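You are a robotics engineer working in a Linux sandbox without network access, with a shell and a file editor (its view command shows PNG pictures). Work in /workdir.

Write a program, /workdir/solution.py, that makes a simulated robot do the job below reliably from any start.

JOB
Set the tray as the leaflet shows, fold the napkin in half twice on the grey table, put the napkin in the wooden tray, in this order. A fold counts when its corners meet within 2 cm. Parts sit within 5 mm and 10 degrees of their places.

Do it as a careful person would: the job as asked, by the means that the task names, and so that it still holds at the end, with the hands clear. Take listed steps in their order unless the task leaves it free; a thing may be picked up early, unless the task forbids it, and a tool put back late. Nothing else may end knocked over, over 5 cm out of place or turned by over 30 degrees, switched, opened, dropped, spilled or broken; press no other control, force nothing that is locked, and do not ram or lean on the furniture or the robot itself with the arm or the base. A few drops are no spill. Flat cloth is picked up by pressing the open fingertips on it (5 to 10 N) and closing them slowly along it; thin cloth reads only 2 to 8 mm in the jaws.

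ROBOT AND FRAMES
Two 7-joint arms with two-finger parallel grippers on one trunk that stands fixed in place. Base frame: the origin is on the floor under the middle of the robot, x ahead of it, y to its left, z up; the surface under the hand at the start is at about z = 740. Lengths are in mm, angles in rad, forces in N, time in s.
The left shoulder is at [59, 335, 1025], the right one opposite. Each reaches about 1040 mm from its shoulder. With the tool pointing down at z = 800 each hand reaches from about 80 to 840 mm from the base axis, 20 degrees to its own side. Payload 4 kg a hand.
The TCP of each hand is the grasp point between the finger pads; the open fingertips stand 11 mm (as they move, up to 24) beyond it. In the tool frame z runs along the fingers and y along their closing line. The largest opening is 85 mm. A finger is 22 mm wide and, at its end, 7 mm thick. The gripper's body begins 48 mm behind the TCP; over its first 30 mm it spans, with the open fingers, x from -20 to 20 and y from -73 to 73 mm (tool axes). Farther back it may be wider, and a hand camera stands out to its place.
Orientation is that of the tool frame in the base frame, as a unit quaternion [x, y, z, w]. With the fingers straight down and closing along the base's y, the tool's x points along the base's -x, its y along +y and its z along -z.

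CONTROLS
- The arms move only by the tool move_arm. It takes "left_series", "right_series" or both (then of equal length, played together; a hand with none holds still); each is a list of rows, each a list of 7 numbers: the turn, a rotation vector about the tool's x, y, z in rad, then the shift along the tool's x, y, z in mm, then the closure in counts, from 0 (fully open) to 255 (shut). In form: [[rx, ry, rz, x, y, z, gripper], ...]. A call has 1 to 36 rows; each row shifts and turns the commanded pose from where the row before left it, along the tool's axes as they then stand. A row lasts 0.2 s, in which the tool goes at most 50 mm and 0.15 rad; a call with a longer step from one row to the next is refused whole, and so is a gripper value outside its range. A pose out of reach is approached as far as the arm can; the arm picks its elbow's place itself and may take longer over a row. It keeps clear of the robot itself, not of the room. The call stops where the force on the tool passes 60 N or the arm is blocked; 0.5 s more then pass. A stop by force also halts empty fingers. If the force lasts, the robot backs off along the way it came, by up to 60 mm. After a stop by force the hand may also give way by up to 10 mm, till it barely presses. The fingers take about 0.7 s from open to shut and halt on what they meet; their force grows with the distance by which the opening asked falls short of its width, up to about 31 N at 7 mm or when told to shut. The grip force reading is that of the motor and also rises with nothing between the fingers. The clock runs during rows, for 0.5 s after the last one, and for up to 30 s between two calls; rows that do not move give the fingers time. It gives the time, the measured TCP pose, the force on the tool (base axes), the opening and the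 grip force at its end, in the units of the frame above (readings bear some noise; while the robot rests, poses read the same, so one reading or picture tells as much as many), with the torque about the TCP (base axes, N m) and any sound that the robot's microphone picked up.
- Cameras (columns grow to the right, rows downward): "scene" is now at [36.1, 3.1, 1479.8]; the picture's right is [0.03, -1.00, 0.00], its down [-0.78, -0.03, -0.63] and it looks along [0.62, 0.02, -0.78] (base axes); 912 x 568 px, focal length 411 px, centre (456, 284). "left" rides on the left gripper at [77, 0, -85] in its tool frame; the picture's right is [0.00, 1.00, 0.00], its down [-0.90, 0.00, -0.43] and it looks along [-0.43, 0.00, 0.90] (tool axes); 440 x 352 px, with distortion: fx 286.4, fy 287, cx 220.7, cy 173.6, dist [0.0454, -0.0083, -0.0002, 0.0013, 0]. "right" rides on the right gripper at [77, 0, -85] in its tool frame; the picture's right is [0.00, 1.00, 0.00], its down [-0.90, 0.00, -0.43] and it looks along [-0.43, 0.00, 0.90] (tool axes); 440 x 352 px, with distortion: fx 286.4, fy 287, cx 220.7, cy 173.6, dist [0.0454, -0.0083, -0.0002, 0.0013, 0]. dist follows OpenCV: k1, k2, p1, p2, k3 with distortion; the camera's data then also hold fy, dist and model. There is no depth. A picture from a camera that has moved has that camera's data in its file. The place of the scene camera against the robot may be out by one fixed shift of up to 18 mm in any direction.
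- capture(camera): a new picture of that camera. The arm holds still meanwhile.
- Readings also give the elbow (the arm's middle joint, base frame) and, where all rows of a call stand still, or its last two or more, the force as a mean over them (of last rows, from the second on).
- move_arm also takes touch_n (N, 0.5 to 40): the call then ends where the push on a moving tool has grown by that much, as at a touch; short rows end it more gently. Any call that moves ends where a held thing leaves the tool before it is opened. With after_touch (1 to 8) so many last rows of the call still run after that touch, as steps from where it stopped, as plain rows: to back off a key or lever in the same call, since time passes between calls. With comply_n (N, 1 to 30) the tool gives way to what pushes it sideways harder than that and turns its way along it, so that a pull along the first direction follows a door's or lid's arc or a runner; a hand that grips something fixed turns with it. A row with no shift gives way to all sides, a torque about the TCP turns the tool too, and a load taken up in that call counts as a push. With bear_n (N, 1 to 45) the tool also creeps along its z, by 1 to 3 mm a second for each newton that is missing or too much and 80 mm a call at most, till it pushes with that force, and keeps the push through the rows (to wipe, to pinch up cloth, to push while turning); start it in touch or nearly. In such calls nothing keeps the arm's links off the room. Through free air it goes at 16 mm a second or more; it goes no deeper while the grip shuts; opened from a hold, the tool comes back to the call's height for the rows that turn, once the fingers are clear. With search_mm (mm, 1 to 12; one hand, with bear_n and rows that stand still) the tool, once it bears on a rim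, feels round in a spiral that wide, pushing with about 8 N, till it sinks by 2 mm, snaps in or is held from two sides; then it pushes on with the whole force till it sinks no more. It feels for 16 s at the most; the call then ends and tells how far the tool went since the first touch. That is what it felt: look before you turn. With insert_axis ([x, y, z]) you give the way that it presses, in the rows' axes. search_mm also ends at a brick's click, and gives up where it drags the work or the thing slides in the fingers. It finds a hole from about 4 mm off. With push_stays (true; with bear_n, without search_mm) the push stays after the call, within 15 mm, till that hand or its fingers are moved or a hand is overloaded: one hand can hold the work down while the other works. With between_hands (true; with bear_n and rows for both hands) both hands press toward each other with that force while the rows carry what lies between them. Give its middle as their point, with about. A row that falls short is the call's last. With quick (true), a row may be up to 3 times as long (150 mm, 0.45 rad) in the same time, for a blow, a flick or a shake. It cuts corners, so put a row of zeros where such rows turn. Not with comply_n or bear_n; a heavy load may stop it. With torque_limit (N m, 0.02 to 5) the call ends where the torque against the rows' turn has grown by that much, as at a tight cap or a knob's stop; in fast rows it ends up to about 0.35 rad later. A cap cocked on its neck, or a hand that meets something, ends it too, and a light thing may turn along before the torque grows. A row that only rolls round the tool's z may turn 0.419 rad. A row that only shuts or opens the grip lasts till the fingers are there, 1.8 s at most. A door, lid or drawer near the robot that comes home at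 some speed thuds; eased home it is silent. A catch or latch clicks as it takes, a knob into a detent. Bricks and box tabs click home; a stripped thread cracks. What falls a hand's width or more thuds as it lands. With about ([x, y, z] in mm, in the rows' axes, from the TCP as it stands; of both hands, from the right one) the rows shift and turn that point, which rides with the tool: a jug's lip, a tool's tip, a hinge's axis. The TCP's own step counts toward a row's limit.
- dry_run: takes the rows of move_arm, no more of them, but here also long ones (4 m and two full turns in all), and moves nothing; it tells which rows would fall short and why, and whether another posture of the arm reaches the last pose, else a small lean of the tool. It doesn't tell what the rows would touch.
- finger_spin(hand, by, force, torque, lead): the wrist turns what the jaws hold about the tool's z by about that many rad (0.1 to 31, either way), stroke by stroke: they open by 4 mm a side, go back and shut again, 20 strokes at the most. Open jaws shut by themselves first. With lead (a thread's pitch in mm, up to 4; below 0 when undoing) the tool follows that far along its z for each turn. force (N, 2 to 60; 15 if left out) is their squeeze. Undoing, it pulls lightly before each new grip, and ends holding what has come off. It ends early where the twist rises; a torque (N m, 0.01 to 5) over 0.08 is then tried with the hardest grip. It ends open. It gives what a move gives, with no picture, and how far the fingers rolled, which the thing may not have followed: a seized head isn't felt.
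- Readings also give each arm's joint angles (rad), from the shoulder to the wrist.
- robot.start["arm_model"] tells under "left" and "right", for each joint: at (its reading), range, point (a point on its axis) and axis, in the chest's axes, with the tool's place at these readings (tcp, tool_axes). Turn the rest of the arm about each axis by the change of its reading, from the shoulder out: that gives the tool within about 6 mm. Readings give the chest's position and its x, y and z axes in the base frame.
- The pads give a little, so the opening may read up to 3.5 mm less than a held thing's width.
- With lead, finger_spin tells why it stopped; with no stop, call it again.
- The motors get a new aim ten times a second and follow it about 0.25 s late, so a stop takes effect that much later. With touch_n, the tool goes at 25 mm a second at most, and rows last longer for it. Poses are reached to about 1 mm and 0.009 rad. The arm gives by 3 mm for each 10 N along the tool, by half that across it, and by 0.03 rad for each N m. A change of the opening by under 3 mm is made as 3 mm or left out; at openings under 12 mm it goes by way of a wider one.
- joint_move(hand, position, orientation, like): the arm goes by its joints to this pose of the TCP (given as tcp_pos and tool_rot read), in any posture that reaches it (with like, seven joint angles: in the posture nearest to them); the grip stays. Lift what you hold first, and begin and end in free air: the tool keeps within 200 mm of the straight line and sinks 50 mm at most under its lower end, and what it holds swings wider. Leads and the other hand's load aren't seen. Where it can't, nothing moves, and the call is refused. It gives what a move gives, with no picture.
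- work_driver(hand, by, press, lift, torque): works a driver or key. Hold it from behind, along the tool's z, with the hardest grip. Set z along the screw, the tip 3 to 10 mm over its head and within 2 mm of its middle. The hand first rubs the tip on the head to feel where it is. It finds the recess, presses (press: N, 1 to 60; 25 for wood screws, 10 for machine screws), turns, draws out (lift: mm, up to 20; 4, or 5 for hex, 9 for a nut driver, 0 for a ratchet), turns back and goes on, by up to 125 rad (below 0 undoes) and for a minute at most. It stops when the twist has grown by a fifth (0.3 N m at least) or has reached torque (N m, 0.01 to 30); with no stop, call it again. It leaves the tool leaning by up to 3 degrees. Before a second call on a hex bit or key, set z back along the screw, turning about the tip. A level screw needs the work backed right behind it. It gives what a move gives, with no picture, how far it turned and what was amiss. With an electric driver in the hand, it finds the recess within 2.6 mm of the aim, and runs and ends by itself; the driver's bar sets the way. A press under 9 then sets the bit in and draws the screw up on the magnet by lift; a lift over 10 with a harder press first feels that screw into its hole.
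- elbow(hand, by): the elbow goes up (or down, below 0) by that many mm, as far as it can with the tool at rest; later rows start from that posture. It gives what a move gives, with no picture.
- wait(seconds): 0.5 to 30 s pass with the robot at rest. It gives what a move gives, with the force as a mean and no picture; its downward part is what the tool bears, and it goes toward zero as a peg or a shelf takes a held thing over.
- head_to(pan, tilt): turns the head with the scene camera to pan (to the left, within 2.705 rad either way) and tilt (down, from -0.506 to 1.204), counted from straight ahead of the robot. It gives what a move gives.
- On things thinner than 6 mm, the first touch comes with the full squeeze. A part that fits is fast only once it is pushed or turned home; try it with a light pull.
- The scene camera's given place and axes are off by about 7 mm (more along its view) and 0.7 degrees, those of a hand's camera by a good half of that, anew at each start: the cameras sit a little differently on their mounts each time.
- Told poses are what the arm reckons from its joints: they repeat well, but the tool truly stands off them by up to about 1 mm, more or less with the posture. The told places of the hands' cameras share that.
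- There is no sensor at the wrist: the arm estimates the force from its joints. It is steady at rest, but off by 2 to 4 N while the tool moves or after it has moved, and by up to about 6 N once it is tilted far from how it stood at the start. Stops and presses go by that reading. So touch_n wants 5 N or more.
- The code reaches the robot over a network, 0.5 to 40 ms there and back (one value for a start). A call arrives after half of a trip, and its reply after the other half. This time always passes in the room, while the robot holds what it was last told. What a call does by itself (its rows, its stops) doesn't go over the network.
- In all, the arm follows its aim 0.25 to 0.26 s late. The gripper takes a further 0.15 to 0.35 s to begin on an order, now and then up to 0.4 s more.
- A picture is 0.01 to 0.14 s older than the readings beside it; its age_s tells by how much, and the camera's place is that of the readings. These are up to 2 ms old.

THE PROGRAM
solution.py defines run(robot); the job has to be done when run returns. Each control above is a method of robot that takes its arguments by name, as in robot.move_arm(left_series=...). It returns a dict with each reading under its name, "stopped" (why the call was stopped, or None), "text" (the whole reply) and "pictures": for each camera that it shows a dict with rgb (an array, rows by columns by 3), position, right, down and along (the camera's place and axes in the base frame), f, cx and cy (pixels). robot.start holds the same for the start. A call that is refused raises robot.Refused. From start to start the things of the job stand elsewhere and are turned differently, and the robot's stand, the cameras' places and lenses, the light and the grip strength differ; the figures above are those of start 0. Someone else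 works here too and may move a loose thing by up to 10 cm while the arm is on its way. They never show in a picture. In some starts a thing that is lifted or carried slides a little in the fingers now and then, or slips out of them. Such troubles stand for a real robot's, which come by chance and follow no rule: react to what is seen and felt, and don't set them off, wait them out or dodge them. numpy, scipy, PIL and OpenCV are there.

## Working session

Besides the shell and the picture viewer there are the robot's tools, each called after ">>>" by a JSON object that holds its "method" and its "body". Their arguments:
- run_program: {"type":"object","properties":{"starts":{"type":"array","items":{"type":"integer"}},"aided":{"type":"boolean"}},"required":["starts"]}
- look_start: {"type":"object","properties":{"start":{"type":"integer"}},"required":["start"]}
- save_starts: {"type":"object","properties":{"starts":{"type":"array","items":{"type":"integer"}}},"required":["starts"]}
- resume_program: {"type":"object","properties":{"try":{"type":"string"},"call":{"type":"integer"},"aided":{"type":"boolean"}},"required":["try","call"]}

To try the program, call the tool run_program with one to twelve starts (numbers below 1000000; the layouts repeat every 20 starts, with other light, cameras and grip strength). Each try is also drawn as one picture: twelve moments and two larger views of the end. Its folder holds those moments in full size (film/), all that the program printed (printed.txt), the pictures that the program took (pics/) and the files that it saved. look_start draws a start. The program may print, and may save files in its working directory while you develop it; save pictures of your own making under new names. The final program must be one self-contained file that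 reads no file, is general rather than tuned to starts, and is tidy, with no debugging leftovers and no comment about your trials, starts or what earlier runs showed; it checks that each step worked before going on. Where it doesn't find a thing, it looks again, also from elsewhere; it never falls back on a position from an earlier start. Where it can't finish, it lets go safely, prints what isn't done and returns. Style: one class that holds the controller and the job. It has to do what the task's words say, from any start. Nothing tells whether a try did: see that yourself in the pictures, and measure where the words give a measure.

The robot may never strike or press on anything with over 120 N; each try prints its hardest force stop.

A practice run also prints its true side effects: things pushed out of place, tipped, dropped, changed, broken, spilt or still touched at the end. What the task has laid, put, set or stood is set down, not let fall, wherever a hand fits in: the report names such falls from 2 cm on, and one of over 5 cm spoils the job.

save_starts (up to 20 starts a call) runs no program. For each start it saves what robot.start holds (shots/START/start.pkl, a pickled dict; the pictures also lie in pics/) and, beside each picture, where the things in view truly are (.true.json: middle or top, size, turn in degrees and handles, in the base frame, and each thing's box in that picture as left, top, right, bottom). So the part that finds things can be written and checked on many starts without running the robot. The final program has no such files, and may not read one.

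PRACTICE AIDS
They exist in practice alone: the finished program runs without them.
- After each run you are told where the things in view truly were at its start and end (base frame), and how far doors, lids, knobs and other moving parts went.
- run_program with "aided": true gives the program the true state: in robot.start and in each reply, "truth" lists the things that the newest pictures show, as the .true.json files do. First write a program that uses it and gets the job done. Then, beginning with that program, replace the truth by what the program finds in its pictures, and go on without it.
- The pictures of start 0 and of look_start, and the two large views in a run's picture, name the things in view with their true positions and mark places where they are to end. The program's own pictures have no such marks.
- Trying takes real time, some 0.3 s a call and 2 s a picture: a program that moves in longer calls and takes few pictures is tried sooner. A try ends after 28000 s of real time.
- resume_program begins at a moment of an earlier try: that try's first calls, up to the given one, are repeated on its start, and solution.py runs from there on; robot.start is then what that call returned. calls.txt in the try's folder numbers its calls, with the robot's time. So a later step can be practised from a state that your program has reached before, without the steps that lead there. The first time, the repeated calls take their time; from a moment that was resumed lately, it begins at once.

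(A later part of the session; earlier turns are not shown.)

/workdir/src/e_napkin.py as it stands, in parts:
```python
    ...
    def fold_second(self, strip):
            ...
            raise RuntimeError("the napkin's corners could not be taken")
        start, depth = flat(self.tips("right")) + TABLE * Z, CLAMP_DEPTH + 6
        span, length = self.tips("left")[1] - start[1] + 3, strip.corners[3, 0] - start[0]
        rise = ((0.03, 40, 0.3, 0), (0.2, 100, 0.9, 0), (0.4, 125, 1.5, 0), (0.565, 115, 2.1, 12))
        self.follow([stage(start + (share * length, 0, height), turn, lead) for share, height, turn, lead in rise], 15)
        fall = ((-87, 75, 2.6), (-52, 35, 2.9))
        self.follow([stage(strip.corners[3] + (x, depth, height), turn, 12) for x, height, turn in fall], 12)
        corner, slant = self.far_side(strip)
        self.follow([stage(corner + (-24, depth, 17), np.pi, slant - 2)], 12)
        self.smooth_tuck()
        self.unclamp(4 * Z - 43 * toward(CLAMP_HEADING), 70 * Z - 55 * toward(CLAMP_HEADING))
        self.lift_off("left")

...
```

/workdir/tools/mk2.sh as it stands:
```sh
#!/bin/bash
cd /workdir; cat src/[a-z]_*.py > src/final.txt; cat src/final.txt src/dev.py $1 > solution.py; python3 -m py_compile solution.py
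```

```bash
cd /workdir && sed -i 's/corner + (-24, depth, 17), np.pi, slant - 2)/corner + (-27, depth, 17), np.pi, slant + 1)/' src/e_napkin.py && grep -n "depth, 17" src/e_napkin.py && tools/mk2.sh && cp src/final.txt solution.py && cp -r src bak/src_077 && cat src/dev.py | head -140
```

```text
273:        self.follow([stage(corner + (-27, depth, 17), np.pi, slant + 1)], 12)


# ======== dev harness ========
import os, time, pickle, traceback
START=int(os.getcwd().split('start')[-1].split('_')[0]) if 'start' in os.getcwd() else 0
def log(*a):
    with open('log.txt','a') as f: print(*a,file=f)
KN={'egg cup':'cup','boiled egg':'egg','egg spoon':'spoon','salt pot':'shaker','pepper pot':'shaker','mustard pot':'mustard','mustard lid':'lid','breakfast tray':'tray','pulp holder':'holder'}
class Spy:
    def __init__(s,r): s.r=r; s.start=r.start; s.Refused=r.Refused; s.n=0; s.k=0; s.truth=r.start.get('truth') or []; s.job=None; s.inhand=None; s.known={}; s.ey=0; s.ns=0; s.quiet=0
    def things(s,kind): return [t for t in s.truth if KN.get(t['name'])==kind]
    def near(s,kind,at):
        T=s.things(kind); return min(T,key=lambda t:apart(t['centre'],at)) if T else None
    def __getattr__(s,name):
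        def f(**kw):
            try: r=getattr(s.r,name)(**kw)
            except s.r.Refused as e: log('  refused',name,str(e)[:100]); raise
            s.n+=1; s.truth=r.get('truth') or s.truth
            if 'left_elbow' in r:
                s.ey=max(s.ey,r['left_elbow'][1])
                if (r['left_elbow'][1]>365 or name=='elbow') and name!='capture': log('EY',s.n,name[:5],*[np.round(r[k]).astype(int).tolist() for k in('left_elbow','left_tcp_pos','right_tcp_pos')],np.round(r['left_joint angles'],1).tolist())
            if name=='capture':
                c=kw['camera']; tag='p%03d'%s.k; s.k+=1; pic=r['pictures'][c]
                pickle.dump(dict(pic=pic,camera=c,truth=r.get('truth'),mount=s.job.mount[c].copy(),grey=s.job.grey.get(c),gap=s.job.asked.get(c),call=s.n),open(tag+'.pkl','wb')); cv2.imwrite(tag+'.png',pic['rgb'][:,:,::-1])
            if r.get('stopped') and not (s.quiet and 'left the tool' in r['stopped']): log('  [%d] stopped:'%s.n,r['stopped'][11:70],np.round(r['right_tcp_pos']),'w',r['right_gripper_width'],'F',r['right_force'])
            if name=='move_arm' and 'out of reach' in r['text']: s.short(r)
            if 'right_tcp_pos' in r and s.truth: s.watch(r)
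            return r
        return f
    def short(s,r):
        s.ns+=1
        if s.ns<4: log('  [%d] SHORT'%s.n,[l[:5]+l[l.rfind('(row'):][:75] for l in r['text'].split('\n') if 'reach' in l])
    def watch(s,r):
        h=s.job.held; p=np.array(r['right_tcp_pos']); R=Rotation.from_quat(r['right_tool_rot']).as_matrix()
        if h is None: s.inhand=None
        else:
            t=s.near(h.kind,p)
            if t:
                v=np.r_[(np.array(t['centre'])-p)@R,t['tilt']]
                if s.inhand is not None and abs(v-s.inhand).max()>2.5: log('  [%d] SLIDE'%s.n,h.kind,s.inhand.round(),'->',v.round(),'at',t['centre'],'w',r['right_gripper_width'])
                s.inhand=v
        for name in KN:
            T=[np.array(t['centre']) for t in s.truth if t['name']==name]; old=s.known.get(name,[])
            if len(T)<len(old): continue
            for c in T:
                if len(T)==len(old) and min(np.linalg.norm(c-o) for o in old)>2.5 and not (h is not None and KN[name]==h.kind): log('  [%d] MOVED'%s.n,name,[o.tolist() for o in old],'->',c,'tcp',p.round())
            s.known[name]=T
class Dev(BreakfastJob):
    held=None
    def err(s,f):
        if not hasattr(f,'at'): return 'none'
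        t=s.robot.near(f.kind,f.at)
        if t is None: return '%s s%.2f'%(f.kind,f.score)
        e=(f.at+(SHAPES[f.kind].height/2-SHAPES[f.kind].pivot)*np.sin(f.tilt)*toward(f.yaw))[:2]-t['centre'][:2]; o='%s s%.2f e(%.1f,%.1f)'%(t['name'].replace('egg ','').replace(' pot',''),f.score,*e)
        if t['tilt']>4 or f.tilt: o+=' T%d/%d y%d z%.1f'%(np.degrees(f.tilt),t['tilt'],np.degrees(wrap(f.yaw)),f.at[2]+SHAPES[f.kind].pivot+(SHAPES[f.kind].height/2-SHAPES[f.kind].pivot)*np.cos(f.tilt)-t['centre'][2])
        if f.kind in('spoon','tray'): o+=' %.1fd'%np.degrees(wrap(f.yaw-np.radians(t['yaw']+90*(f.kind=='spoon'))))
        return o
    def spot_tray(s): super().spot_tray(); log('spot',s.err(s.tray),'front',s.front)
    def close_in_on_tray(s,*a): super().close_in_on_tray(*a); log('close',s.err(s.tray))
    def fit_tray(s,*a,**k):
        n=super().fit_tray(*a,**k); log('  fit n',n,s.err(s.tray),*([s.mount['right'][:3].round(1),np.degrees(s.mount['right'][3:]).round(2)] if k else [])); return n
    def body_light(s,v,p):
        x=super().body_light(v,p); log('light',s.err(p),round(x,2)); return x
    def find_parts(s):
        try: super().find_parts()
        finally: log('parts',*[s.err(p)+';' for p in s.parts+[s.holder] if p],'front',s.front)
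    def sight(s,*a):
        f=super().sight(*a); log('  sight p%d'%(s.robot.k-1),s.err(f)); return f
    def seek(s,p,g): log('  SEEK',p.kind); super().seek(p,g)
    def search_fallen(s,*a): f=super().search_fallen(*a); log('  fallen p%d'%(s.robot.k-1),s.err(f)); return f
    def best_match(s,v,kind,poses,steps):
        f=super().best_match(v,kind,poses,steps)
        if steps[4]: log('  egg p%d'%(s.robot.k-1),s.err(f))
        return f
    def take(s,part,axes):
        s.part=part; h=super().take(part,axes)
        if h is None: log('  MISS w',s.opening('right'))
        else: s.held=part
        return h
    def plan_grasp(s,*a):
        r=super().plan_grasp(*a); log('  plan',*([tool_angles(r[0])[:2].round(2),tool_angles(r[1])[:2].round(2)] if r else ['NONE'])); return r
    def release(s,w):
        t=s.robot.near(s.part.kind,s.pose('right')[0]); log('  release',t and (t['foot_top_z'],t['tilt']),'w',s.opening('right'),'Fz',s.now['right_force'][2]); s.held=None; super().release(w)
    def set_part(s,part,name,place):
        log('[%d]'%s.robot.n,name); super().set_part(part,name,place); t=s.robot.near(part.kind,part.at); T=s.robot.things('tray')
        if t: log('SET',name,'off',(np.array(t['centre'][:2])-place()[0][:2]).round(1),'z',t['foot_top_z'],'tilt',t['tilt'])
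    def missing(s,st):
        S=[]; o=s.search
        def se(*a): f=o(*a); S.append('%s %.2f'%(a[1],f.score)); return f
        s.search=se; r=super().missing(st); del s.search; log('CHECK p%d'%(s.robot.k-2),*S,[x[1] for x in r]); return r
    def nap(s):
        n=[t for t in s.robot.truth if t['name']=='napkin']
        return np.array(n[0]['own_corners'],float) if n else None
    def napinfo(s,n=None):
        K=s.nap()
        if K is None: return ''
        D=np.linalg.norm(K[:,None]-K,axis=2); P=np.sort(D[np.triu_indices(4,1)]); o=' M%d'%P[-1] if P[-1]<100 else ' m%d,%d'%(P[0],P[1]) if P[0]<100 else ''
        if P[-1]<100: o+=' AB%d,%d'%tuple(((K[0]+K[1]-K[2]-K[3])/2)[:2].round())
        if n is not None and globals().get('CORNERS'):
            for c in n.corners:
                near=K[apart(K,c)<45]
                if len(near): o+=' (%d,%d)'%tuple((near.mean(0)-c)[:2].round())
        return o
    def see_napkin(s,*a):
        k=s.robot.k; n=super().see_napkin(*a); log('N p%d%s f%s'%(s.robot.k-1,'+'*(s.robot.k-k-1),s.folds(n)),(n.middle[:2]-[s.front,0]).round().astype(int),'%.2f'%n.yaw,np.r_[n.lengths,n.widths].round().astype(int),s.napinfo(n)); return n
    def pinch(s,p):
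        r=super().pinch(p); log('N pinch',r,*[s.opening(h) for h in p]); return r
    def lies_as_seen(s,n):
        r=super().lies_as_seen(n)
        if not r: log('N NOT as seen')
        return r
    def clamp(s,y):
        r=super().clamp(y); s.robot.capture(camera='right'); K=s.nap(); o=''
        if K is not None: I=(K-s.tips('right'))@s.pose('right')[1]; o=I[np.linalg.norm(I,axis=1)<80][:,[0,2]].round().astype(int).ravel()
        log('N clamp',r,s.opening('right'),o); return r
    def smooth_tuck(s):
        super().smooth_tuck()
    def look_left(s,t): s.robot.capture(camera='scene'); K=s.nap(); log('N',t,K is not None and (K.mean(0)[:2].round(),s.napinfo()))
    def fold_napkin(s): s.robot.quiet=1; log('[%d] napkin'%s.robot.n,'front',s.front); super().fold_napkin()
    def unclamp(s,*a): log('N unclamp',s.opening('right'),np.round(s.now['right_joint angles'][4:],1)); super().unclamp(*a)
def run(robot):
    t=time.time(); spy=Spy(robot); job=spy.job=Dev(spy)
    try: (globals().get('main') or Dev.run)(job)
    except Exception: log('CRASH',traceback.format_exc())
    spy.watch=lambda r:0; log('real',round(time.time()-t),'clock',job.now['clock'],'calls',spy.n)
    if globals().get('AWAY',True):
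        try:
            robot.head_to(pan=-2.5,tilt=-0.3)
            for h in HANDS: job.park(h); job.go(h,(np.array([640,SHOULDER[h][1],1400]),tool(0,2.5)),step=45,turn=0.14)
        except Exception: pass
```

>>> {"method": "run_program", "body": {"starts": [500,501,502,503,504,505,506,507,508,509,510,511]}}

```text
start 500: the program ran to its end; ended at 714 s after 338 calls; force stops 0; side effects: none; picture: runs/077_start500/film.png
truly, at the start (base frame, mm): breakfast tray middle [717.0, -252.0, 751.0], turned 100.0 degrees; egg cup middle [463.0, -141.0, 758.0], turned 90.0 degrees; boiled egg middle [499.0, 12.0, 772.0], turned 90.0 degrees; egg cup middle [531.0, -154.0, 758.0], turned 90.0 degrees; boiled egg middle [499.0, -62.0, 772.0], turned 90.0 degrees; egg spoon middle [493.0, -227.0, 748.0], turned -84.0 degrees; egg spoon middle [472.0, -289.0, 748.0], turned 102.0 degrees; salt pot middle [469.0, -373.0, 768.0], turned -24.0 degrees; pepper pot middle [415.0, -359.0, 768.0], turned 13.0 degrees; mustard pot middle [536.0, -371.0, 757.0], turned -4.0 degrees; mustard lid middle [480.0, 159.0, 754.0], turned 70.0 degrees; napkin middle [710.0, 268.0, 740.0], its own corners [[528.0, 395.0, 741.0], [582.0, 97.0, 741.0], [882.0, 146.0, 741.0], [828.0, 443.0, 741.0]], 100% lying open; grey table top [747.0, 34.0, 740.0], turned 90.0 degrees; wooden tray top [731.0, -331.0, 748.0], turned 100.0 degrees; pulp holder middle [499.0, -25.0, 749.0], turned 90.0 degrees
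truly, at the end (base frame, mm): breakfast tray middle [717.0, -252.0, 751.0], turned 100.0 degrees; egg cup middle [704.0, -193.0, 770.0], turned 73.0 degrees; boiled egg middle [777.0, -179.0, 796.0], turned 63.0 degrees; egg cup middle [777.0, -179.0, 770.0], turned 82.0 degrees; boiled egg middle [704.0, -193.0, 796.0], turned 64.0 degrees; egg spoon middle [730.0, -131.0, 760.0], turned 100.0 degrees; egg spoon middle [723.0, -90.0, 760.0], turned 100.0 degrees; salt pot middle [632.0, -217.0, 780.0], turned 45.0 degrees; pepper pot middle [623.0, -167.0, 780.0], turned 90.0 degrees; mustard pot middle [612.0, -120.0, 769.0], turned 22.0 degrees; mustard lid middle [613.0, -121.0, 793.0], turned 35.0 degrees; napkin middle [725.0, -325.0, 751.0], its own corners [[645.0, -261.0, 750.0], [644.0, -261.0, 749.0], [647.0, -268.0, 749.0], [651.0, -266.0, 749.0]], 27% lying open; grey table top [747.0, 34.0, 740.0], turned 90.0 degrees; wooden tray top [731.0, -331.0, 748.0], turned 100.0 degrees; breakfast leaflet middle [976.0, -166.0, 873.0], turned -90.0 degrees

start 501: the program ran to its end; ended at 676 s after 329 calls; force stops 0; side effects: none; picture: runs/077_start501/film.png
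truly, at the start (base frame, mm): breakfast tray middle [617.0, -150.0, 751.0], turned -84.0 degrees; egg cup middle [313.0, -157.0, 758.0], turned -179.0 degrees; boiled egg middle [379.0, 13.0, 772.0], turned 82.0 degrees; egg cup middle [415.0, -150.0, 758.0], turned -52.0 degrees; boiled egg middle [375.0, 215.0, 768.0], turned -179.0 degrees; egg spoon middle [311.0, -405.0, 748.0], turned 0.0 degrees; egg spoon middle [369.0, -254.0, 748.0], turned 91.0 degrees; salt pot middle [442.0, -372.0, 768.0], turned -102.0 degrees; pepper pot middle [362.0, -354.0, 768.0], turned 79.0 degrees; mustard pot middle [426.0, -319.0, 757.0], turned 95.0 degrees; mustard lid middle [357.0, 143.0, 754.0], turned -23.0 degrees; napkin middle [594.0, 258.0, 740.0], its own corners [[428.0, 405.0, 741.0], [447.0, 103.0, 741.0], [750.0, 117.0, 741.0], [731.0, 419.0, 741.0]], 100% lying open; grey table top [647.0, 34.0, 740.0], turned 90.0 degrees; wooden tray top [608.0, -70.0, 748.0], turned -84.0 degrees; pulp holder middle [374.0, -24.0, 749.0], turned 82.0 degrees; breakfast leaflet middle [876.0, -166.0, 873.0], turned -90.0 degrees
truly, at the end (base frame, mm): breakfast tray middle [617.0, -150.0, 751.0], turned -84.0 degrees; egg cup middle [554.0, -219.0, 770.0], turned 163.0 degrees; boiled egg middle [554.0, -219.0, 796.0], turned 48.0 degrees; egg cup middle [625.0, -212.0, 770.0], turned -69.0 degrees; boiled egg middle [626.0, -211.0, 796.0], turned 130.0 degrees; egg spoon middle [601.0, -310.0, 760.0], turned -83.0 degrees; egg spoon middle [598.0, -271.0, 760.0], turned -83.0 degrees; salt pot middle [701.0, -191.0, 780.0], turned -35.0 degrees; pepper pot middle [707.0, -241.0, 780.0], turned 140.0 degrees; mustard pot middle [712.0, -289.0, 769.0], turned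 121.0 degrees; mustard lid middle [713.0, -290.0, 793.0], turned -83.0 degrees; napkin middle [605.0, -58.0, 752.0], its own corners [[526.0, 4.0, 750.0], [524.0, 2.0, 750.0], [533.0, 6.0, 750.0], [534.0, 6.0, 749.0]], 27% lying open; grey table top [647.0, 34.0, 740.0], turned 90.0 degrees; wooden tray top [608.0, -70.0, 748.0], turned -84.0 degrees; breakfast leaflet middle [876.0, -166.0, 873.0], turned -90.0 degrees

start 502: the program ran to its end; ended at 727 s after 335 calls; force stops 0; side effects: none; picture: runs/077_start502/film.png
truly, at the start (base frame, mm): breakfast tray middle [723.0, -246.0, 751.0], turned 87.0 degrees; egg cup middle [459.0, -159.0, 758.0], turned 90.0 degrees; boiled egg middle [490.0, -4.0, 772.0], turned 68.0 degrees; egg cup middle [531.0, -153.0, 758.0], turned 90.0 degrees; boiled egg middle [662.0, 8.0, 768.0], turned 123.0 degrees; egg spoon middle [497.0, -217.0, 748.0], turned -89.0 degrees; egg spoon middle [479.0, -279.0, 748.0], turned -95.0 degrees; salt pot middle [550.0, -377.0, 768.0], turned 169.0 degrees; pepper pot middle [434.0, -357.0, 768.0], turned 46.0 degrees; mustard pot middle [491.0, -345.0, 757.0], turned 95.0 degrees; mustard lid middle [473.0, 147.0, 754.0], turned 60.0 degrees; napkin middle [712.0, 258.0, 740.0], its own corners [[587.0, 441.0, 741.0], [533.0, 143.0, 741.0], [830.0, 83.0, 741.0], [885.0, 381.0, 741.0]], 100% lying open; grey table top [747.0, 34.0, 740.0], turned 90.0 degrees; wooden tray top [719.0, -326.0, 748.0], turned 87.0 degrees; pulp holder middle [476.0, -38.0, 749.0], turned 68.0 degrees
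truly, at the end (base frame, mm): breakfast tray middle [723.0, -246.0, 751.0], turned 87.0 degrees; egg cup middle [725.0, -184.0, 770.0], turned 64.0 degrees; boiled egg middle [800.0, -188.0, 796.0], turned 43.0 degrees; egg cup middle [800.0, -188.0, 770.0], turned 81.0 degrees; boiled egg middle [725.0, -184.0, 796.0], turned 106.0 degrees; egg spoon middle [766.0, -130.0, 760.0], turned 87.0 degrees; egg spoon middle [767.0, -91.0, 760.0], turned 87.0 degrees; salt pot middle [648.0, -192.0, 780.0], turned -140.0 degrees; pepper pot middle [653.0, -141.0, 780.0], turned 97.0 degrees; mustard pot middle [654.0, -93.0, 769.0], turned 121.0 degrees; mustard lid middle [655.0, -92.0, 793.0], turned 18.0 degrees; napkin middle [717.0, -327.0, 752.0], its own corners [[659.0, -247.0, 751.0], [660.0, -249.0, 750.0], [655.0, -245.0, 749.0], [659.0, -244.0, 749.0]], 27% lying open; grey table top [747.0, 34.0, 740.0], turned 90.0 degrees; wooden tray top [719.0, -326.0, 748.0], turned 87.0 degrees; breakfast leaflet middle [983.0, -125.0, 873.0], turned -89.0 degrees

start 503: the program ran to its end; ended at 155 s after 62 calls; force stops 0; side effects: none; picture: runs/077_start503/film.png
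truly, at the start (base frame, mm): breakfast tray middle [603.0, -129.0, 751.0], turned -91.0 degrees; egg cup middle [537.0, -404.0, 758.0], turned 169.0 degrees; boiled egg middle [355.0, 156.0, 768.0], turned 179.0 degrees; egg cup middle [406.0, -152.0, 758.0], turned 102.0 degrees; boiled egg middle [369.0, -68.0, 772.0], turned 92.0 degrees; egg spoon middle [354.0, -217.0, 748.0], turned 82.0 degrees; egg spoon middle [395.0, -264.0, 748.0], turned -88.0 degrees; salt pot middle [369.0, -375.0, 768.0], turned -112.0 degrees; pepper pot middle [370.0, -316.0, 768.0], turned -131.0 degrees; mustard pot middle [435.0, -346.0, 757.0], turned -53.0 degrees; mustard lid middle [302.0, 87.0, 754.0], turned -159.0 degrees; napkin middle [601.0, 273.0, 740.0], its own corners [[424.0, 407.0, 741.0], [466.0, 108.0, 741.0], [768.0, 144.0, 741.0], [726.0, 444.0, 741.0]], 100% lying open; grey table top [647.0, 34.0, 740.0], turned 90.0 degrees; wooden tray top [604.0, -49.0, 748.0], turned -91.0 degrees; pulp holder middle [368.0, -31.0, 749.0], turned 92.0 degrees; breakfast leaflet middle [853.0, -160.0, 873.0], turned -87.0 degrees
truly, at the end (base frame, mm): breakfast tray middle [603.0, -129.0, 751.0], turned -91.0 degrees; egg cup middle [537.0, -404.0, 758.0], turned 169.0 degrees; boiled egg middle [355.0, 156.0, 768.0], turned 179.0 degrees; egg cup middle [406.0, -152.0, 758.0], turned 102.0 degrees; boiled egg middle [369.0, -68.0, 772.0], turned 92.0 degrees; egg spoon middle [354.0, -217.0, 748.0], turned 82.0 degrees; egg spoon middle [395.0, -264.0, 748.0], turned -88.0 degrees; salt pot middle [369.0, -375.0, 768.0], turned -112.0 degrees; pepper pot middle [370.0, -316.0, 768.0], turned -131.0 degrees; mustard pot middle [435.0, -346.0, 757.0], turned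 -53.0 degrees; mustard lid middle [302.0, 87.0, 754.0], turned -159.0 degrees; napkin middle [601.0, 273.0, 740.0], its own corners [[424.0, 407.0, 741.0], [466.0, 108.0, 741.0], [768.0, 144.0, 741.0], [726.0, 444.0, 741.0]], 100% lying open; grey table top [647.0, 34.0, 740.0], turned 90.0 degrees; wooden tray top [604.0, -49.0, 748.0], turned -91.0 degrees; breakfast leaflet middle [853.0, -160.0, 873.0], turned -87.0 degrees
Not done: finding the things, setting the tray, folding the napkin, putting the napkin in the tray (not all parts of the tray were found).

start 504: the program ran to its end; ended at 702 s after 345 calls; force stops 0; side effects: none; picture: runs/077_start504/film.png
truly, at the start (base frame, mm): breakfast tray middle [572.0, -165.0, 751.0], turned -84.0 degrees; egg cup middle [310.0, -127.0, 758.0], turned 23.0 degrees; boiled egg middle [369.0, 46.0, 772.0], turned 89.0 degrees; egg cup middle [399.0, -145.0, 758.0], turned 91.0 degrees; boiled egg middle [289.0, 62.0, 768.0], turned -154.0 degrees; egg spoon middle [369.0, -223.0, 748.0], turned -90.0 degrees; egg spoon middle [355.0, -280.0, 748.0], turned -89.0 degrees; salt pot middle [351.0, -337.0, 768.0], turned 45.0 degrees; pepper pot middle [273.0, -414.0, 768.0], turned 68.0 degrees; mustard pot middle [371.0, -397.0, 757.0], turned 17.0 degrees; mustard lid middle [305.0, 192.0, 754.0], turned 4.0 degrees; napkin middle [570.0, 256.0, 740.0], its own corners [[405.0, 405.0, 741.0], [421.0, 103.0, 741.0], [725.0, 113.0, 741.0], [709.0, 415.0, 741.0]], 100% lying open; grey table top [597.0, 34.0, 740.0], turned 90.0 degrees; wooden tray top [564.0, -86.0, 748.0], turned -84.0 degrees; pulp holder middle [368.0, 9.0, 749.0], turned 89.0 degrees; breakfast leaflet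 middle [828.0, -180.0, 873.0], turned -91.0 degrees
truly, at the end (base frame, mm): breakfast tray middle [572.0, -165.0, 751.0], turned -84.0 degrees; egg cup middle [580.0, -226.0, 770.0], turned -11.0 degrees; boiled egg middle [506.0, -234.0, 796.0], turned 46.0 degrees; egg cup middle [506.0, -234.0, 770.0], turned 74.0 degrees; boiled egg middle [580.0, -226.0, 796.0], turned 151.0 degrees; egg spoon middle [554.0, -325.0, 760.0], turned -84.0 degrees; egg spoon middle [549.0, -285.0, 760.0], turned -84.0 degrees; salt pot middle [652.0, -207.0, 780.0], turned 105.0 degrees; pepper pot middle [659.0, -257.0, 780.0], turned 142.0 degrees; mustard pot middle [664.0, -306.0, 769.0], turned 42.0 degrees; mustard lid middle [665.0, -306.0, 793.0], turned -66.0 degrees; napkin middle [558.0, -85.0, 752.0], its own corners [[484.0, -13.0, 750.0], [487.0, -14.0, 749.0], [485.0, -16.0, 749.0], [490.0, -15.0, 749.0]], 26% lying open; grey table top [597.0, 34.0, 740.0], turned 90.0 degrees; wooden tray top [564.0, -85.0, 748.0], turned -84.0 degrees; breakfast leaflet middle [828.0, -180.0, 873.0], turned -91.0 degrees

start 505: the program ran to its end; ended at 682 s after 332 calls; force stops 0; side effects: none; picture: runs/077_start505/film.png
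truly, at the start (base frame, mm): breakfast tray middle [644.0, -90.0, 751.0], turned 87.0 degrees; egg cup middle [410.0, -52.0, 758.0], turned 84.0 degrees; boiled egg middle [449.0, 97.0, 772.0], turned 69.0 degrees; egg cup middle [481.0, -54.0, 758.0], turned 90.0 degrees; boiled egg middle [412.0, 276.0, 768.0], turned -155.0 degrees; egg spoon middle [445.0, -116.0, 748.0], turned -92.0 degrees; egg spoon middle [436.0, -166.0, 748.0], turned -96.0 degrees; salt pot middle [449.0, -222.0, 768.0], turned 5.0 degrees; pepper pot middle [387.0, -270.0, 768.0], turned -178.0 degrees; mustard pot middle [452.0, -294.0, 757.0], turned -106.0 degrees; mustard lid middle [411.0, 200.0, 754.0], turned -10.0 degrees; napkin middle [635.0, 379.0, 740.0], its own corners [[461.0, 516.0, 741.0], [497.0, 216.0, 741.0], [799.0, 247.0, 741.0], [763.0, 547.0, 741.0]], 100% lying open; grey table top [697.0, 134.0, 740.0], turned 90.0 degrees; wooden tray top [640.0, -170.0, 748.0], turned 87.0 degrees; pulp holder middle [436.0, 62.0, 749.0], turned 69.0 degrees
truly, at the end (base frame, mm): breakfast tray middle [644.0, -90.0, 751.0], turned 87.0 degrees; egg cup middle [719.0, -31.0, 770.0], turned 67.0 degrees; boiled egg middle [719.0, -31.0, 796.0], turned 43.0 degrees; egg cup middle [645.0, -28.0, 770.0], turned 76.0 degrees; boiled egg middle [644.0, -27.0, 796.0], turned 167.0 degrees; egg spoon middle [685.0, 26.0, 760.0], turned 87.0 degrees; egg spoon middle [685.0, 66.0, 760.0], turned 87.0 degrees; salt pot middle [570.0, -35.0, 780.0], turned 32.0 degrees; pepper pot middle [571.0, 14.0, 780.0], turned -136.0 degrees; mustard pot middle [573.0, 64.0, 769.0], turned -81.0 degrees; mustard lid middle [573.0, 64.0, 793.0], turned -37.0 degrees; napkin middle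 [634.0, -163.0, 752.0], its own corners [[572.0, -85.0, 751.0], [571.0, -86.0, 750.0], [574.0, -81.0, 749.0], [579.0, -81.0, 749.0]], 27% lying open; grey table top [697.0, 134.0, 740.0], turned 90.0 degrees; wooden tray top [640.0, -170.0, 748.0], turned 87.0 degrees

start 506: the program ran to its end; ended at 734 s after 359 calls; force stops 0; side effects: none; picture: runs/077_start506/film.png
truly, at the start (base frame, mm): breakfast tray middle [580.0, -93.0, 751.0], turned 93.0 degrees; egg cup middle [398.0, -15.0, 758.0], turned 114.0 degrees; boiled egg middle [313.0, 108.0, 772.0], turned 85.0 degrees; egg cup middle [374.0, -98.0, 758.0], turned 99.0 degrees; boiled egg middle [306.0, 34.0, 772.0], turned 85.0 degrees; egg spoon middle [320.0, -165.0, 748.0], turned -84.0 degrees; egg spoon middle [323.0, -381.0, 748.0], turned 171.0 degrees; salt pot middle [334.0, -277.0, 768.0], turned -170.0 degrees; pepper pot middle [419.0, -211.0, 768.0], turned -90.0 degrees; mustard pot middle [393.0, -312.0, 757.0], turned 60.0 degrees; mustard lid middle [308.0, 180.0, 754.0], turned -77.0 degrees; napkin middle [512.0, 347.0, 740.0], its own corners [[354.0, 503.0, 741.0], [357.0, 200.0, 741.0], [661.0, 197.0, 741.0], [658.0, 500.0, 741.0]], 100% lying open; grey table top [597.0, 84.0, 740.0], turned 90.0 degrees; wooden tray top [584.0, -173.0, 748.0], turned 93.0 degrees; breakfast leaflet middle [827.0, -98.0, 873.0], turned -92.0 degrees; pulp holder middle [310.0, 71.0, 749.0], turned 85.0 degrees
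truly, at the end (base frame, mm): breakfast tray middle [580.0, -93.0, 751.0], turned 93.0 degrees; egg cup middle [574.0, -30.0, 770.0], turned 105.0 degrees; boiled egg middle [647.0, -28.0, 796.0], turned 50.0 degrees; egg cup middle [647.0, -27.0, 770.0], turned 87.0 degrees; boiled egg middle [574.0, -30.0, 796.0], turned 59.0 degrees; egg spoon middle [609.0, 27.0, 760.0], turned 93.0 degrees; egg spoon middle [606.0, 66.0, 760.0], turned 92.0 degrees; salt pot middle [499.0, -47.0, 780.0], turned -127.0 degrees; pepper pot middle [496.0, 3.0, 780.0], turned -47.0 degrees; mustard pot middle [494.0, 52.0, 769.0], turned 103.0 degrees; mustard lid middle [494.0, 53.0, 793.0], turned -94.0 degrees; napkin middle [580.0, -162.0, 751.0], its own corners [[517.0, -79.0, 750.0], [515.0, -78.0, 749.0], [510.0, -101.0, 749.0], [514.0, -100.0, 749.0]], 28% lying open; grey table top [597.0, 84.0, 740.0], turned 90.0 degrees; wooden tray top [584.0, -173.0, 748.0], turned 93.0 degrees; breakfast leaflet middle [827.0, -98.0, 873.0], turned -92.0 degrees

start 507: the program ran to its end; ended at 675 s after 324 calls; force stops 0; side effects: none; picture: runs/077_start507/film.png
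truly, at the start (base frame, mm): breakfast tray middle [738.0, -137.0, 751.0], turned -88.0 degrees; egg cup middle [564.0, -81.0, 758.0], turned 61.0 degrees; boiled egg middle [480.0, 39.0, 772.0], turned 93.0 degrees; egg cup middle [471.0, -121.0, 758.0], turned 69.0 degrees; boiled egg middle [484.0, -35.0, 772.0], turned 93.0 degrees; egg spoon middle [493.0, -193.0, 748.0], turned -94.0 degrees; egg spoon middle [516.0, -247.0, 748.0], turned -89.0 degrees; salt pot middle [565.0, -369.0, 768.0], turned -133.0 degrees; pepper pot middle [497.0, -316.0, 768.0], turned 82.0 degrees; mustard pot middle [500.0, -376.0, 757.0], turned -2.0 degrees; mustard lid middle [459.0, 127.0, 754.0], turned -15.0 degrees; napkin middle [715.0, 256.0, 740.0], its own corners [[585.0, 436.0, 741.0], [538.0, 137.0, 741.0], [838.0, 84.0, 741.0], [884.0, 383.0, 741.0]], 100% lying open; grey table top [747.0, 34.0, 740.0], turned 90.0 degrees; wooden tray top [736.0, -57.0, 748.0], turned -88.0 degrees; pulp holder middle [482.0, 2.0, 749.0], turned 93.0 degrees
truly, at the end (base frame, mm): breakfast tray middle [738.0, -137.0, 751.0], turned -88.0 degrees; egg cup middle [668.0, -200.0, 770.0], turned 44.0 degrees; boiled egg middle [668.0, -200.0, 796.0], turned 58.0 degrees; egg cup middle [741.0, -200.0, 770.0], turned 51.0 degrees; boiled egg middle [741.0, -200.0, 796.0], turned 67.0 degrees; egg spoon middle [711.0, -296.0, 760.0], turned -88.0 degrees; egg spoon middle [707.0, -257.0, 760.0], turned -88.0 degrees; salt pot middle [820.0, -184.0, 780.0], turned -133.0 degrees; pepper pot middle [819.0, -234.0, 780.0], turned 73.0 degrees; mustard pot middle [821.0, -285.0, 769.0], turned -37.0 degrees; mustard lid middle [823.0, -285.0, 793.0], turned -67.0 degrees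; napkin middle [728.0, -55.0, 752.0], its own corners [[658.0, 26.0, 749.0], [659.0, 25.0, 749.0], [670.0, 19.0, 750.0], [672.0, 19.0, 749.0]], 26% lying open; grey table top [747.0, 34.0, 740.0], turned 90.0 degrees; wooden tray top [736.0, -57.0, 748.0], turned -88.0 degrees; breakfast leaflet middle [974.0, -164.0, 873.0], turned -91.0 degrees

start 508: the program ran to its end; ended at 703 s after 345 calls; force stops 0; side effects: none; picture: runs/077_start508/film.png
truly, at the start (base frame, mm): breakfast tray middle [635.0, -84.0, 751.0], turned -87.0 degrees; egg cup middle [359.0, -104.0, 758.0], turned 90.0 degrees; boiled egg middle [372.0, 47.0, 772.0], turned 109.0 degrees; egg cup middle [436.0, -108.0, 758.0], turned 85.0 degrees; boiled egg middle [397.0, -23.0, 772.0], turned 109.0 degrees; egg spoon middle [410.0, -165.0, 748.0], turned -93.0 degrees; egg spoon middle [346.0, -247.0, 748.0], turned 22.0 degrees; salt pot middle [432.0, -264.0, 768.0], turned 97.0 degrees; pepper pot middle [520.0, -343.0, 768.0], turned -120.0 degrees; mustard pot middle [360.0, -338.0, 757.0], turned -166.0 degrees; mustard lid middle [342.0, 256.0, 754.0], turned -36.0 degrees; napkin middle [562.0, 340.0, 740.0], its own corners [[389.0, 479.0, 741.0], [422.0, 179.0, 741.0], [725.0, 206.0, 741.0], [692.0, 507.0, 741.0]], 100% lying open; grey table top [647.0, 84.0, 740.0], turned 90.0 degrees; wooden tray top [630.0, -4.0, 748.0], turned -87.0 degrees; pulp holder middle [385.0, 12.0, 749.0], turned 109.0 degrees; breakfast leaflet middle [876.0, -116.0, 873.0], turned -90.0 degrees
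truly, at the end (base frame, mm): breakfast tray middle [635.0, -84.0, 751.0], turned -87.0 degrees; egg cup middle [640.0, -145.0, 770.0], turned 73.0 degrees; boiled egg middle [641.0, -144.0, 796.0], turned 75.0 degrees; egg cup middle [566.0, -148.0, 770.0], turned 51.0 degrees; boiled egg middle [566.0, -148.0, 796.0], turned 84.0 degrees; egg spoon middle [606.0, -203.0, 760.0], turned -87.0 degrees; egg spoon middle [609.0, -245.0, 760.0], turned -87.0 degrees; salt pot middle [715.0, -129.0, 780.0], turned 140.0 degrees; pepper pot middle [718.0, -180.0, 780.0], turned -59.0 degrees; mustard pot middle [720.0, -229.0, 769.0], turned 168.0 degrees; mustard lid middle [721.0, -229.0, 793.0], turned -88.0 degrees; napkin middle [626.0, -5.0, 752.0], its own corners [[554.0, 73.0, 749.0], [556.0, 72.0, 749.0], [569.0, 70.0, 749.0], [573.0, 71.0, 749.0]], 27% lying open; grey table top [647.0, 84.0, 740.0], turned 90.0 degrees; wooden tray top [630.0, -4.0, 748.0], turned -87.0 degrees; breakfast leaflet middle [876.0, -116.0, 873.0], turned -90.0 degrees

start 509: the program ran to its end; ended at 700 s after 334 calls; force stops 0; side effects: none; picture: runs/077_start509/film.png
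truly, at the start (base frame, mm): breakfast tray middle [732.0, -153.0, 751.0], turned -92.0 degrees; egg cup middle [449.0, -112.0, 758.0], turned -99.0 degrees; boiled egg middle [538.0, 18.0, 772.0], turned 94.0 degrees; egg cup middle [558.0, -134.0, 758.0], turned 99.0 degrees; boiled egg middle [543.0, -56.0, 772.0], turned 94.0 degrees; egg spoon middle [519.0, -205.0, 748.0], turned -99.0 degrees; egg spoon middle [494.0, -260.0, 748.0], turned -90.0 degrees; salt pot middle [466.0, -349.0, 768.0], turned -73.0 degrees; pepper pot middle [473.0, -405.0, 768.0], turned -174.0 degrees; mustard pot middle [570.0, -339.0, 757.0], turned -60.0 degrees; mustard lid middle [474.0, 97.0, 754.0], turned -102.0 degrees; napkin middle [697.0, 264.0, 740.0], its own corners [[605.0, 465.0, 741.0], [501.0, 181.0, 741.0], [784.0, 72.0, 741.0], [887.0, 356.0, 741.0]], 100% lying open; grey table top [747.0, 34.0, 740.0], turned 90.0 degrees; wooden tray top [735.0, -73.0, 748.0], turned -92.0 degrees; pulp holder middle [541.0, -19.0, 749.0], turned 94.0 degrees
truly, at the end (base frame, mm): breakfast tray middle [732.0, -153.0, 751.0], turned -92.0 degrees; egg cup middle [657.0, -213.0, 770.0], turned -116.0 degrees; boiled egg middle [730.0, -215.0, 796.0], turned 68.0 degrees; egg cup middle [730.0, -215.0, 770.0], turned 48.0 degrees; boiled egg middle [657.0, -212.0, 796.0], turned 77.0 degrees; egg spoon middle [693.0, -269.0, 760.0], turned -92.0 degrees; egg spoon middle [692.0, -309.0, 760.0], turned -92.0 degrees; salt pot middle [809.0, -206.0, 780.0], turned -73.0 degrees; pepper pot middle [807.0, -255.0, 780.0], turned -72.0 degrees; mustard pot middle [805.0, -305.0, 769.0], turned -59.0 degrees; mustard lid middle [805.0, -304.0, 793.0], turned -145.0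 degrees; napkin middle [729.0, -64.0, 752.0], its own corners [[663.0, 12.0, 750.0], [661.0, 11.0, 750.0], [671.0, 14.0, 749.0], [674.0, 15.0, 749.0]], 28% lying open; grey table top [747.0, 34.0, 740.0], turned 90.0 degrees; wooden tray top [735.0, -73.0, 748.0], turned -92.0 degrees; breakfast leaflet middle [977.0, -152.0, 873.0], turned -91.0 degrees

start 510: the program ran to its end; ended at 689 s after 332 calls; force stops 0; side effects: none; picture: runs/077_start510/film.png
truly, at the start (base frame, mm): breakfast tray middle [565.0, -252.0, 751.0], turned -87.0 degrees; egg cup middle [305.0, -129.0, 758.0], turned 85.0 degrees; boiled egg middle [323.0, 37.0, 772.0], turned 117.0 degrees; egg cup middle [389.0, -147.0, 758.0], turned 82.0 degrees; boiled egg middle [357.0, -28.0, 772.0], turned 117.0 degrees; egg spoon middle [323.0, -211.0, 748.0], turned -97.0 degrees; egg spoon middle [323.0, -263.0, 748.0], turned -89.0 degrees; salt pot middle [266.0, -346.0, 768.0], turned 148.0 degrees; pepper pot middle [339.0, -336.0, 768.0], turned -153.0 degrees; mustard pot middle [394.0, -398.0, 757.0], turned 138.0 degrees; mustard lid middle [491.0, 25.0, 754.0], turned -176.0 degrees; napkin middle [532.0, 280.0, 740.0], its own corners [[361.0, 422.0, 741.0], [390.0, 121.0, 741.0], [693.0, 143.0, 741.0], [664.0, 444.0, 741.0]], 100% lying open; grey table top [597.0, 33.0, 740.0], turned 90.0 degrees; wooden tray top [561.0, -172.0, 748.0], turned -87.0 degrees; pulp holder middle [340.0, 5.0, 749.0], turned 117.0 degrees; breakfast leaflet middle [830.0, -84.0, 873.0], turned -91.0 degrees
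truly, at the end (base frame, mm): breakfast tray middle [565.0, -252.0, 751.0], turned -87.0 degrees; egg cup middle [495.0, -317.0, 770.0], turned 42.0 degrees; boiled egg middle [496.0, -318.0, 796.0], turned 66.0 degrees; egg cup middle [569.0, -314.0, 770.0], turned 56.0 degrees; boiled egg middle [569.0, -314.0, 796.0], turned 57.0 degrees; egg spoon middle [540.0, -412.0, 760.0], turned -87.0 degrees; egg spoon middle [535.0, -371.0, 760.0], turned -88.0 degrees; salt pot middle [646.0, -299.0, 780.0], turned -161.0 degrees; pepper pot middle [646.0, -349.0, 780.0], turned 156.0 degrees; mustard pot middle [649.0, -398.0, 769.0], turned 138.0 degrees; mustard lid middle [650.0, -398.0, 793.0], turned 133.0 degrees; napkin middle [559.0, -167.0, 752.0], its own corners [[494.0, -92.0, 752.0], [485.0, -96.0, 750.0], [487.0, -99.0, 750.0], [491.0, -98.0, 749.0]], 26% lying open; grey table top [597.0, 33.0, 740.0], turned 90.0 degrees; wooden tray top [561.0, -172.0, 748.0], turned -87.0 degrees; breakfast leaflet middle [830.0, -84.0, 873.0], turned -91.0 degrees

start 511: the program ran to its end; ended at 630 s after 311 calls; force stops 0; side effects: none; picture: runs/077_start511/film.png
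truly, at the start (base frame, mm): breakfast tray middle [612.0, -140.0, 751.0], turned -97.0 degrees; egg cup middle [347.0, -126.0, 758.0], turned 89.0 degrees; boiled egg middle [404.0, 36.0, 772.0], turned 81.0 degrees; egg cup middle [426.0, -120.0, 758.0], turned 74.0 degrees; boiled egg middle [392.0, -37.0, 772.0], turned 81.0 degrees; egg spoon middle [368.0, -216.0, 748.0], turned -96.0 degrees; egg spoon middle [399.0, -262.0, 748.0], turned -92.0 degrees; salt pot middle [415.0, -378.0, 768.0], turned -39.0 degrees; pepper pot middle [329.0, -402.0, 768.0], turned 175.0 degrees; mustard pot middle [341.0, -324.0, 757.0], turned -32.0 degrees; mustard lid middle [350.0, 147.0, 754.0], turned -135.0 degrees; napkin middle [577.0, 242.0, 740.0], its own corners [[417.0, 396.0, 741.0], [424.0, 94.0, 741.0], [727.0, 94.0, 741.0], [721.0, 397.0, 741.0]], 100% lying open; grey table top [647.0, 34.0, 740.0], turned 90.0 degrees; wooden tray top [621.0, -60.0, 748.0], turned -97.0 degrees; pulp holder middle [398.0, 0.0, 749.0], turned 81.0 degrees; breakfast leaflet middle [870.0, -178.0, 873.0], turned -90.0 degrees
truly, at the end (base frame, mm): breakfast tray middle [612.0, -140.0, 751.0], turned -97.0 degrees; egg cup middle [606.0, -202.0, 770.0], turned 72.0 degrees; boiled egg middle [533.0, -192.0, 796.0], turned 56.0 degrees; egg cup middle [533.0, -192.0, 770.0], turned 57.0 degrees; boiled egg middle [606.0, -202.0, 796.0], turned 56.0 degrees; egg spoon middle [559.0, -292.0, 760.0], turned -97.0 degrees; egg spoon middle [564.0, -252.0, 760.0], turned -97.0 degrees; salt pot middle [683.0, -199.0, 780.0], turned 12.0 degrees; pepper pot middle [676.0, -248.0, 780.0], turned -117.0 degrees; mustard pot middle [671.0, -298.0, 769.0], turned -58.0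 degrees; mustard lid middle [673.0, -298.0, 793.0], turned 165.0 degrees; napkin middle [618.0, -52.0, 752.0], its own corners [[559.0, 29.0, 751.0], [562.0, 27.0, 750.0], [565.0, 35.0, 749.0], [569.0, 34.0, 749.0]], 27% lying open; grey table top [647.0, 34.0, 740.0], turned 90.0 degrees; wooden tray top [621.0, -60.0, 748.0], turned -97.0 degrees; breakfast leaflet middle [870.0, -178.0, 873.0], turned -90.0 degrees
```

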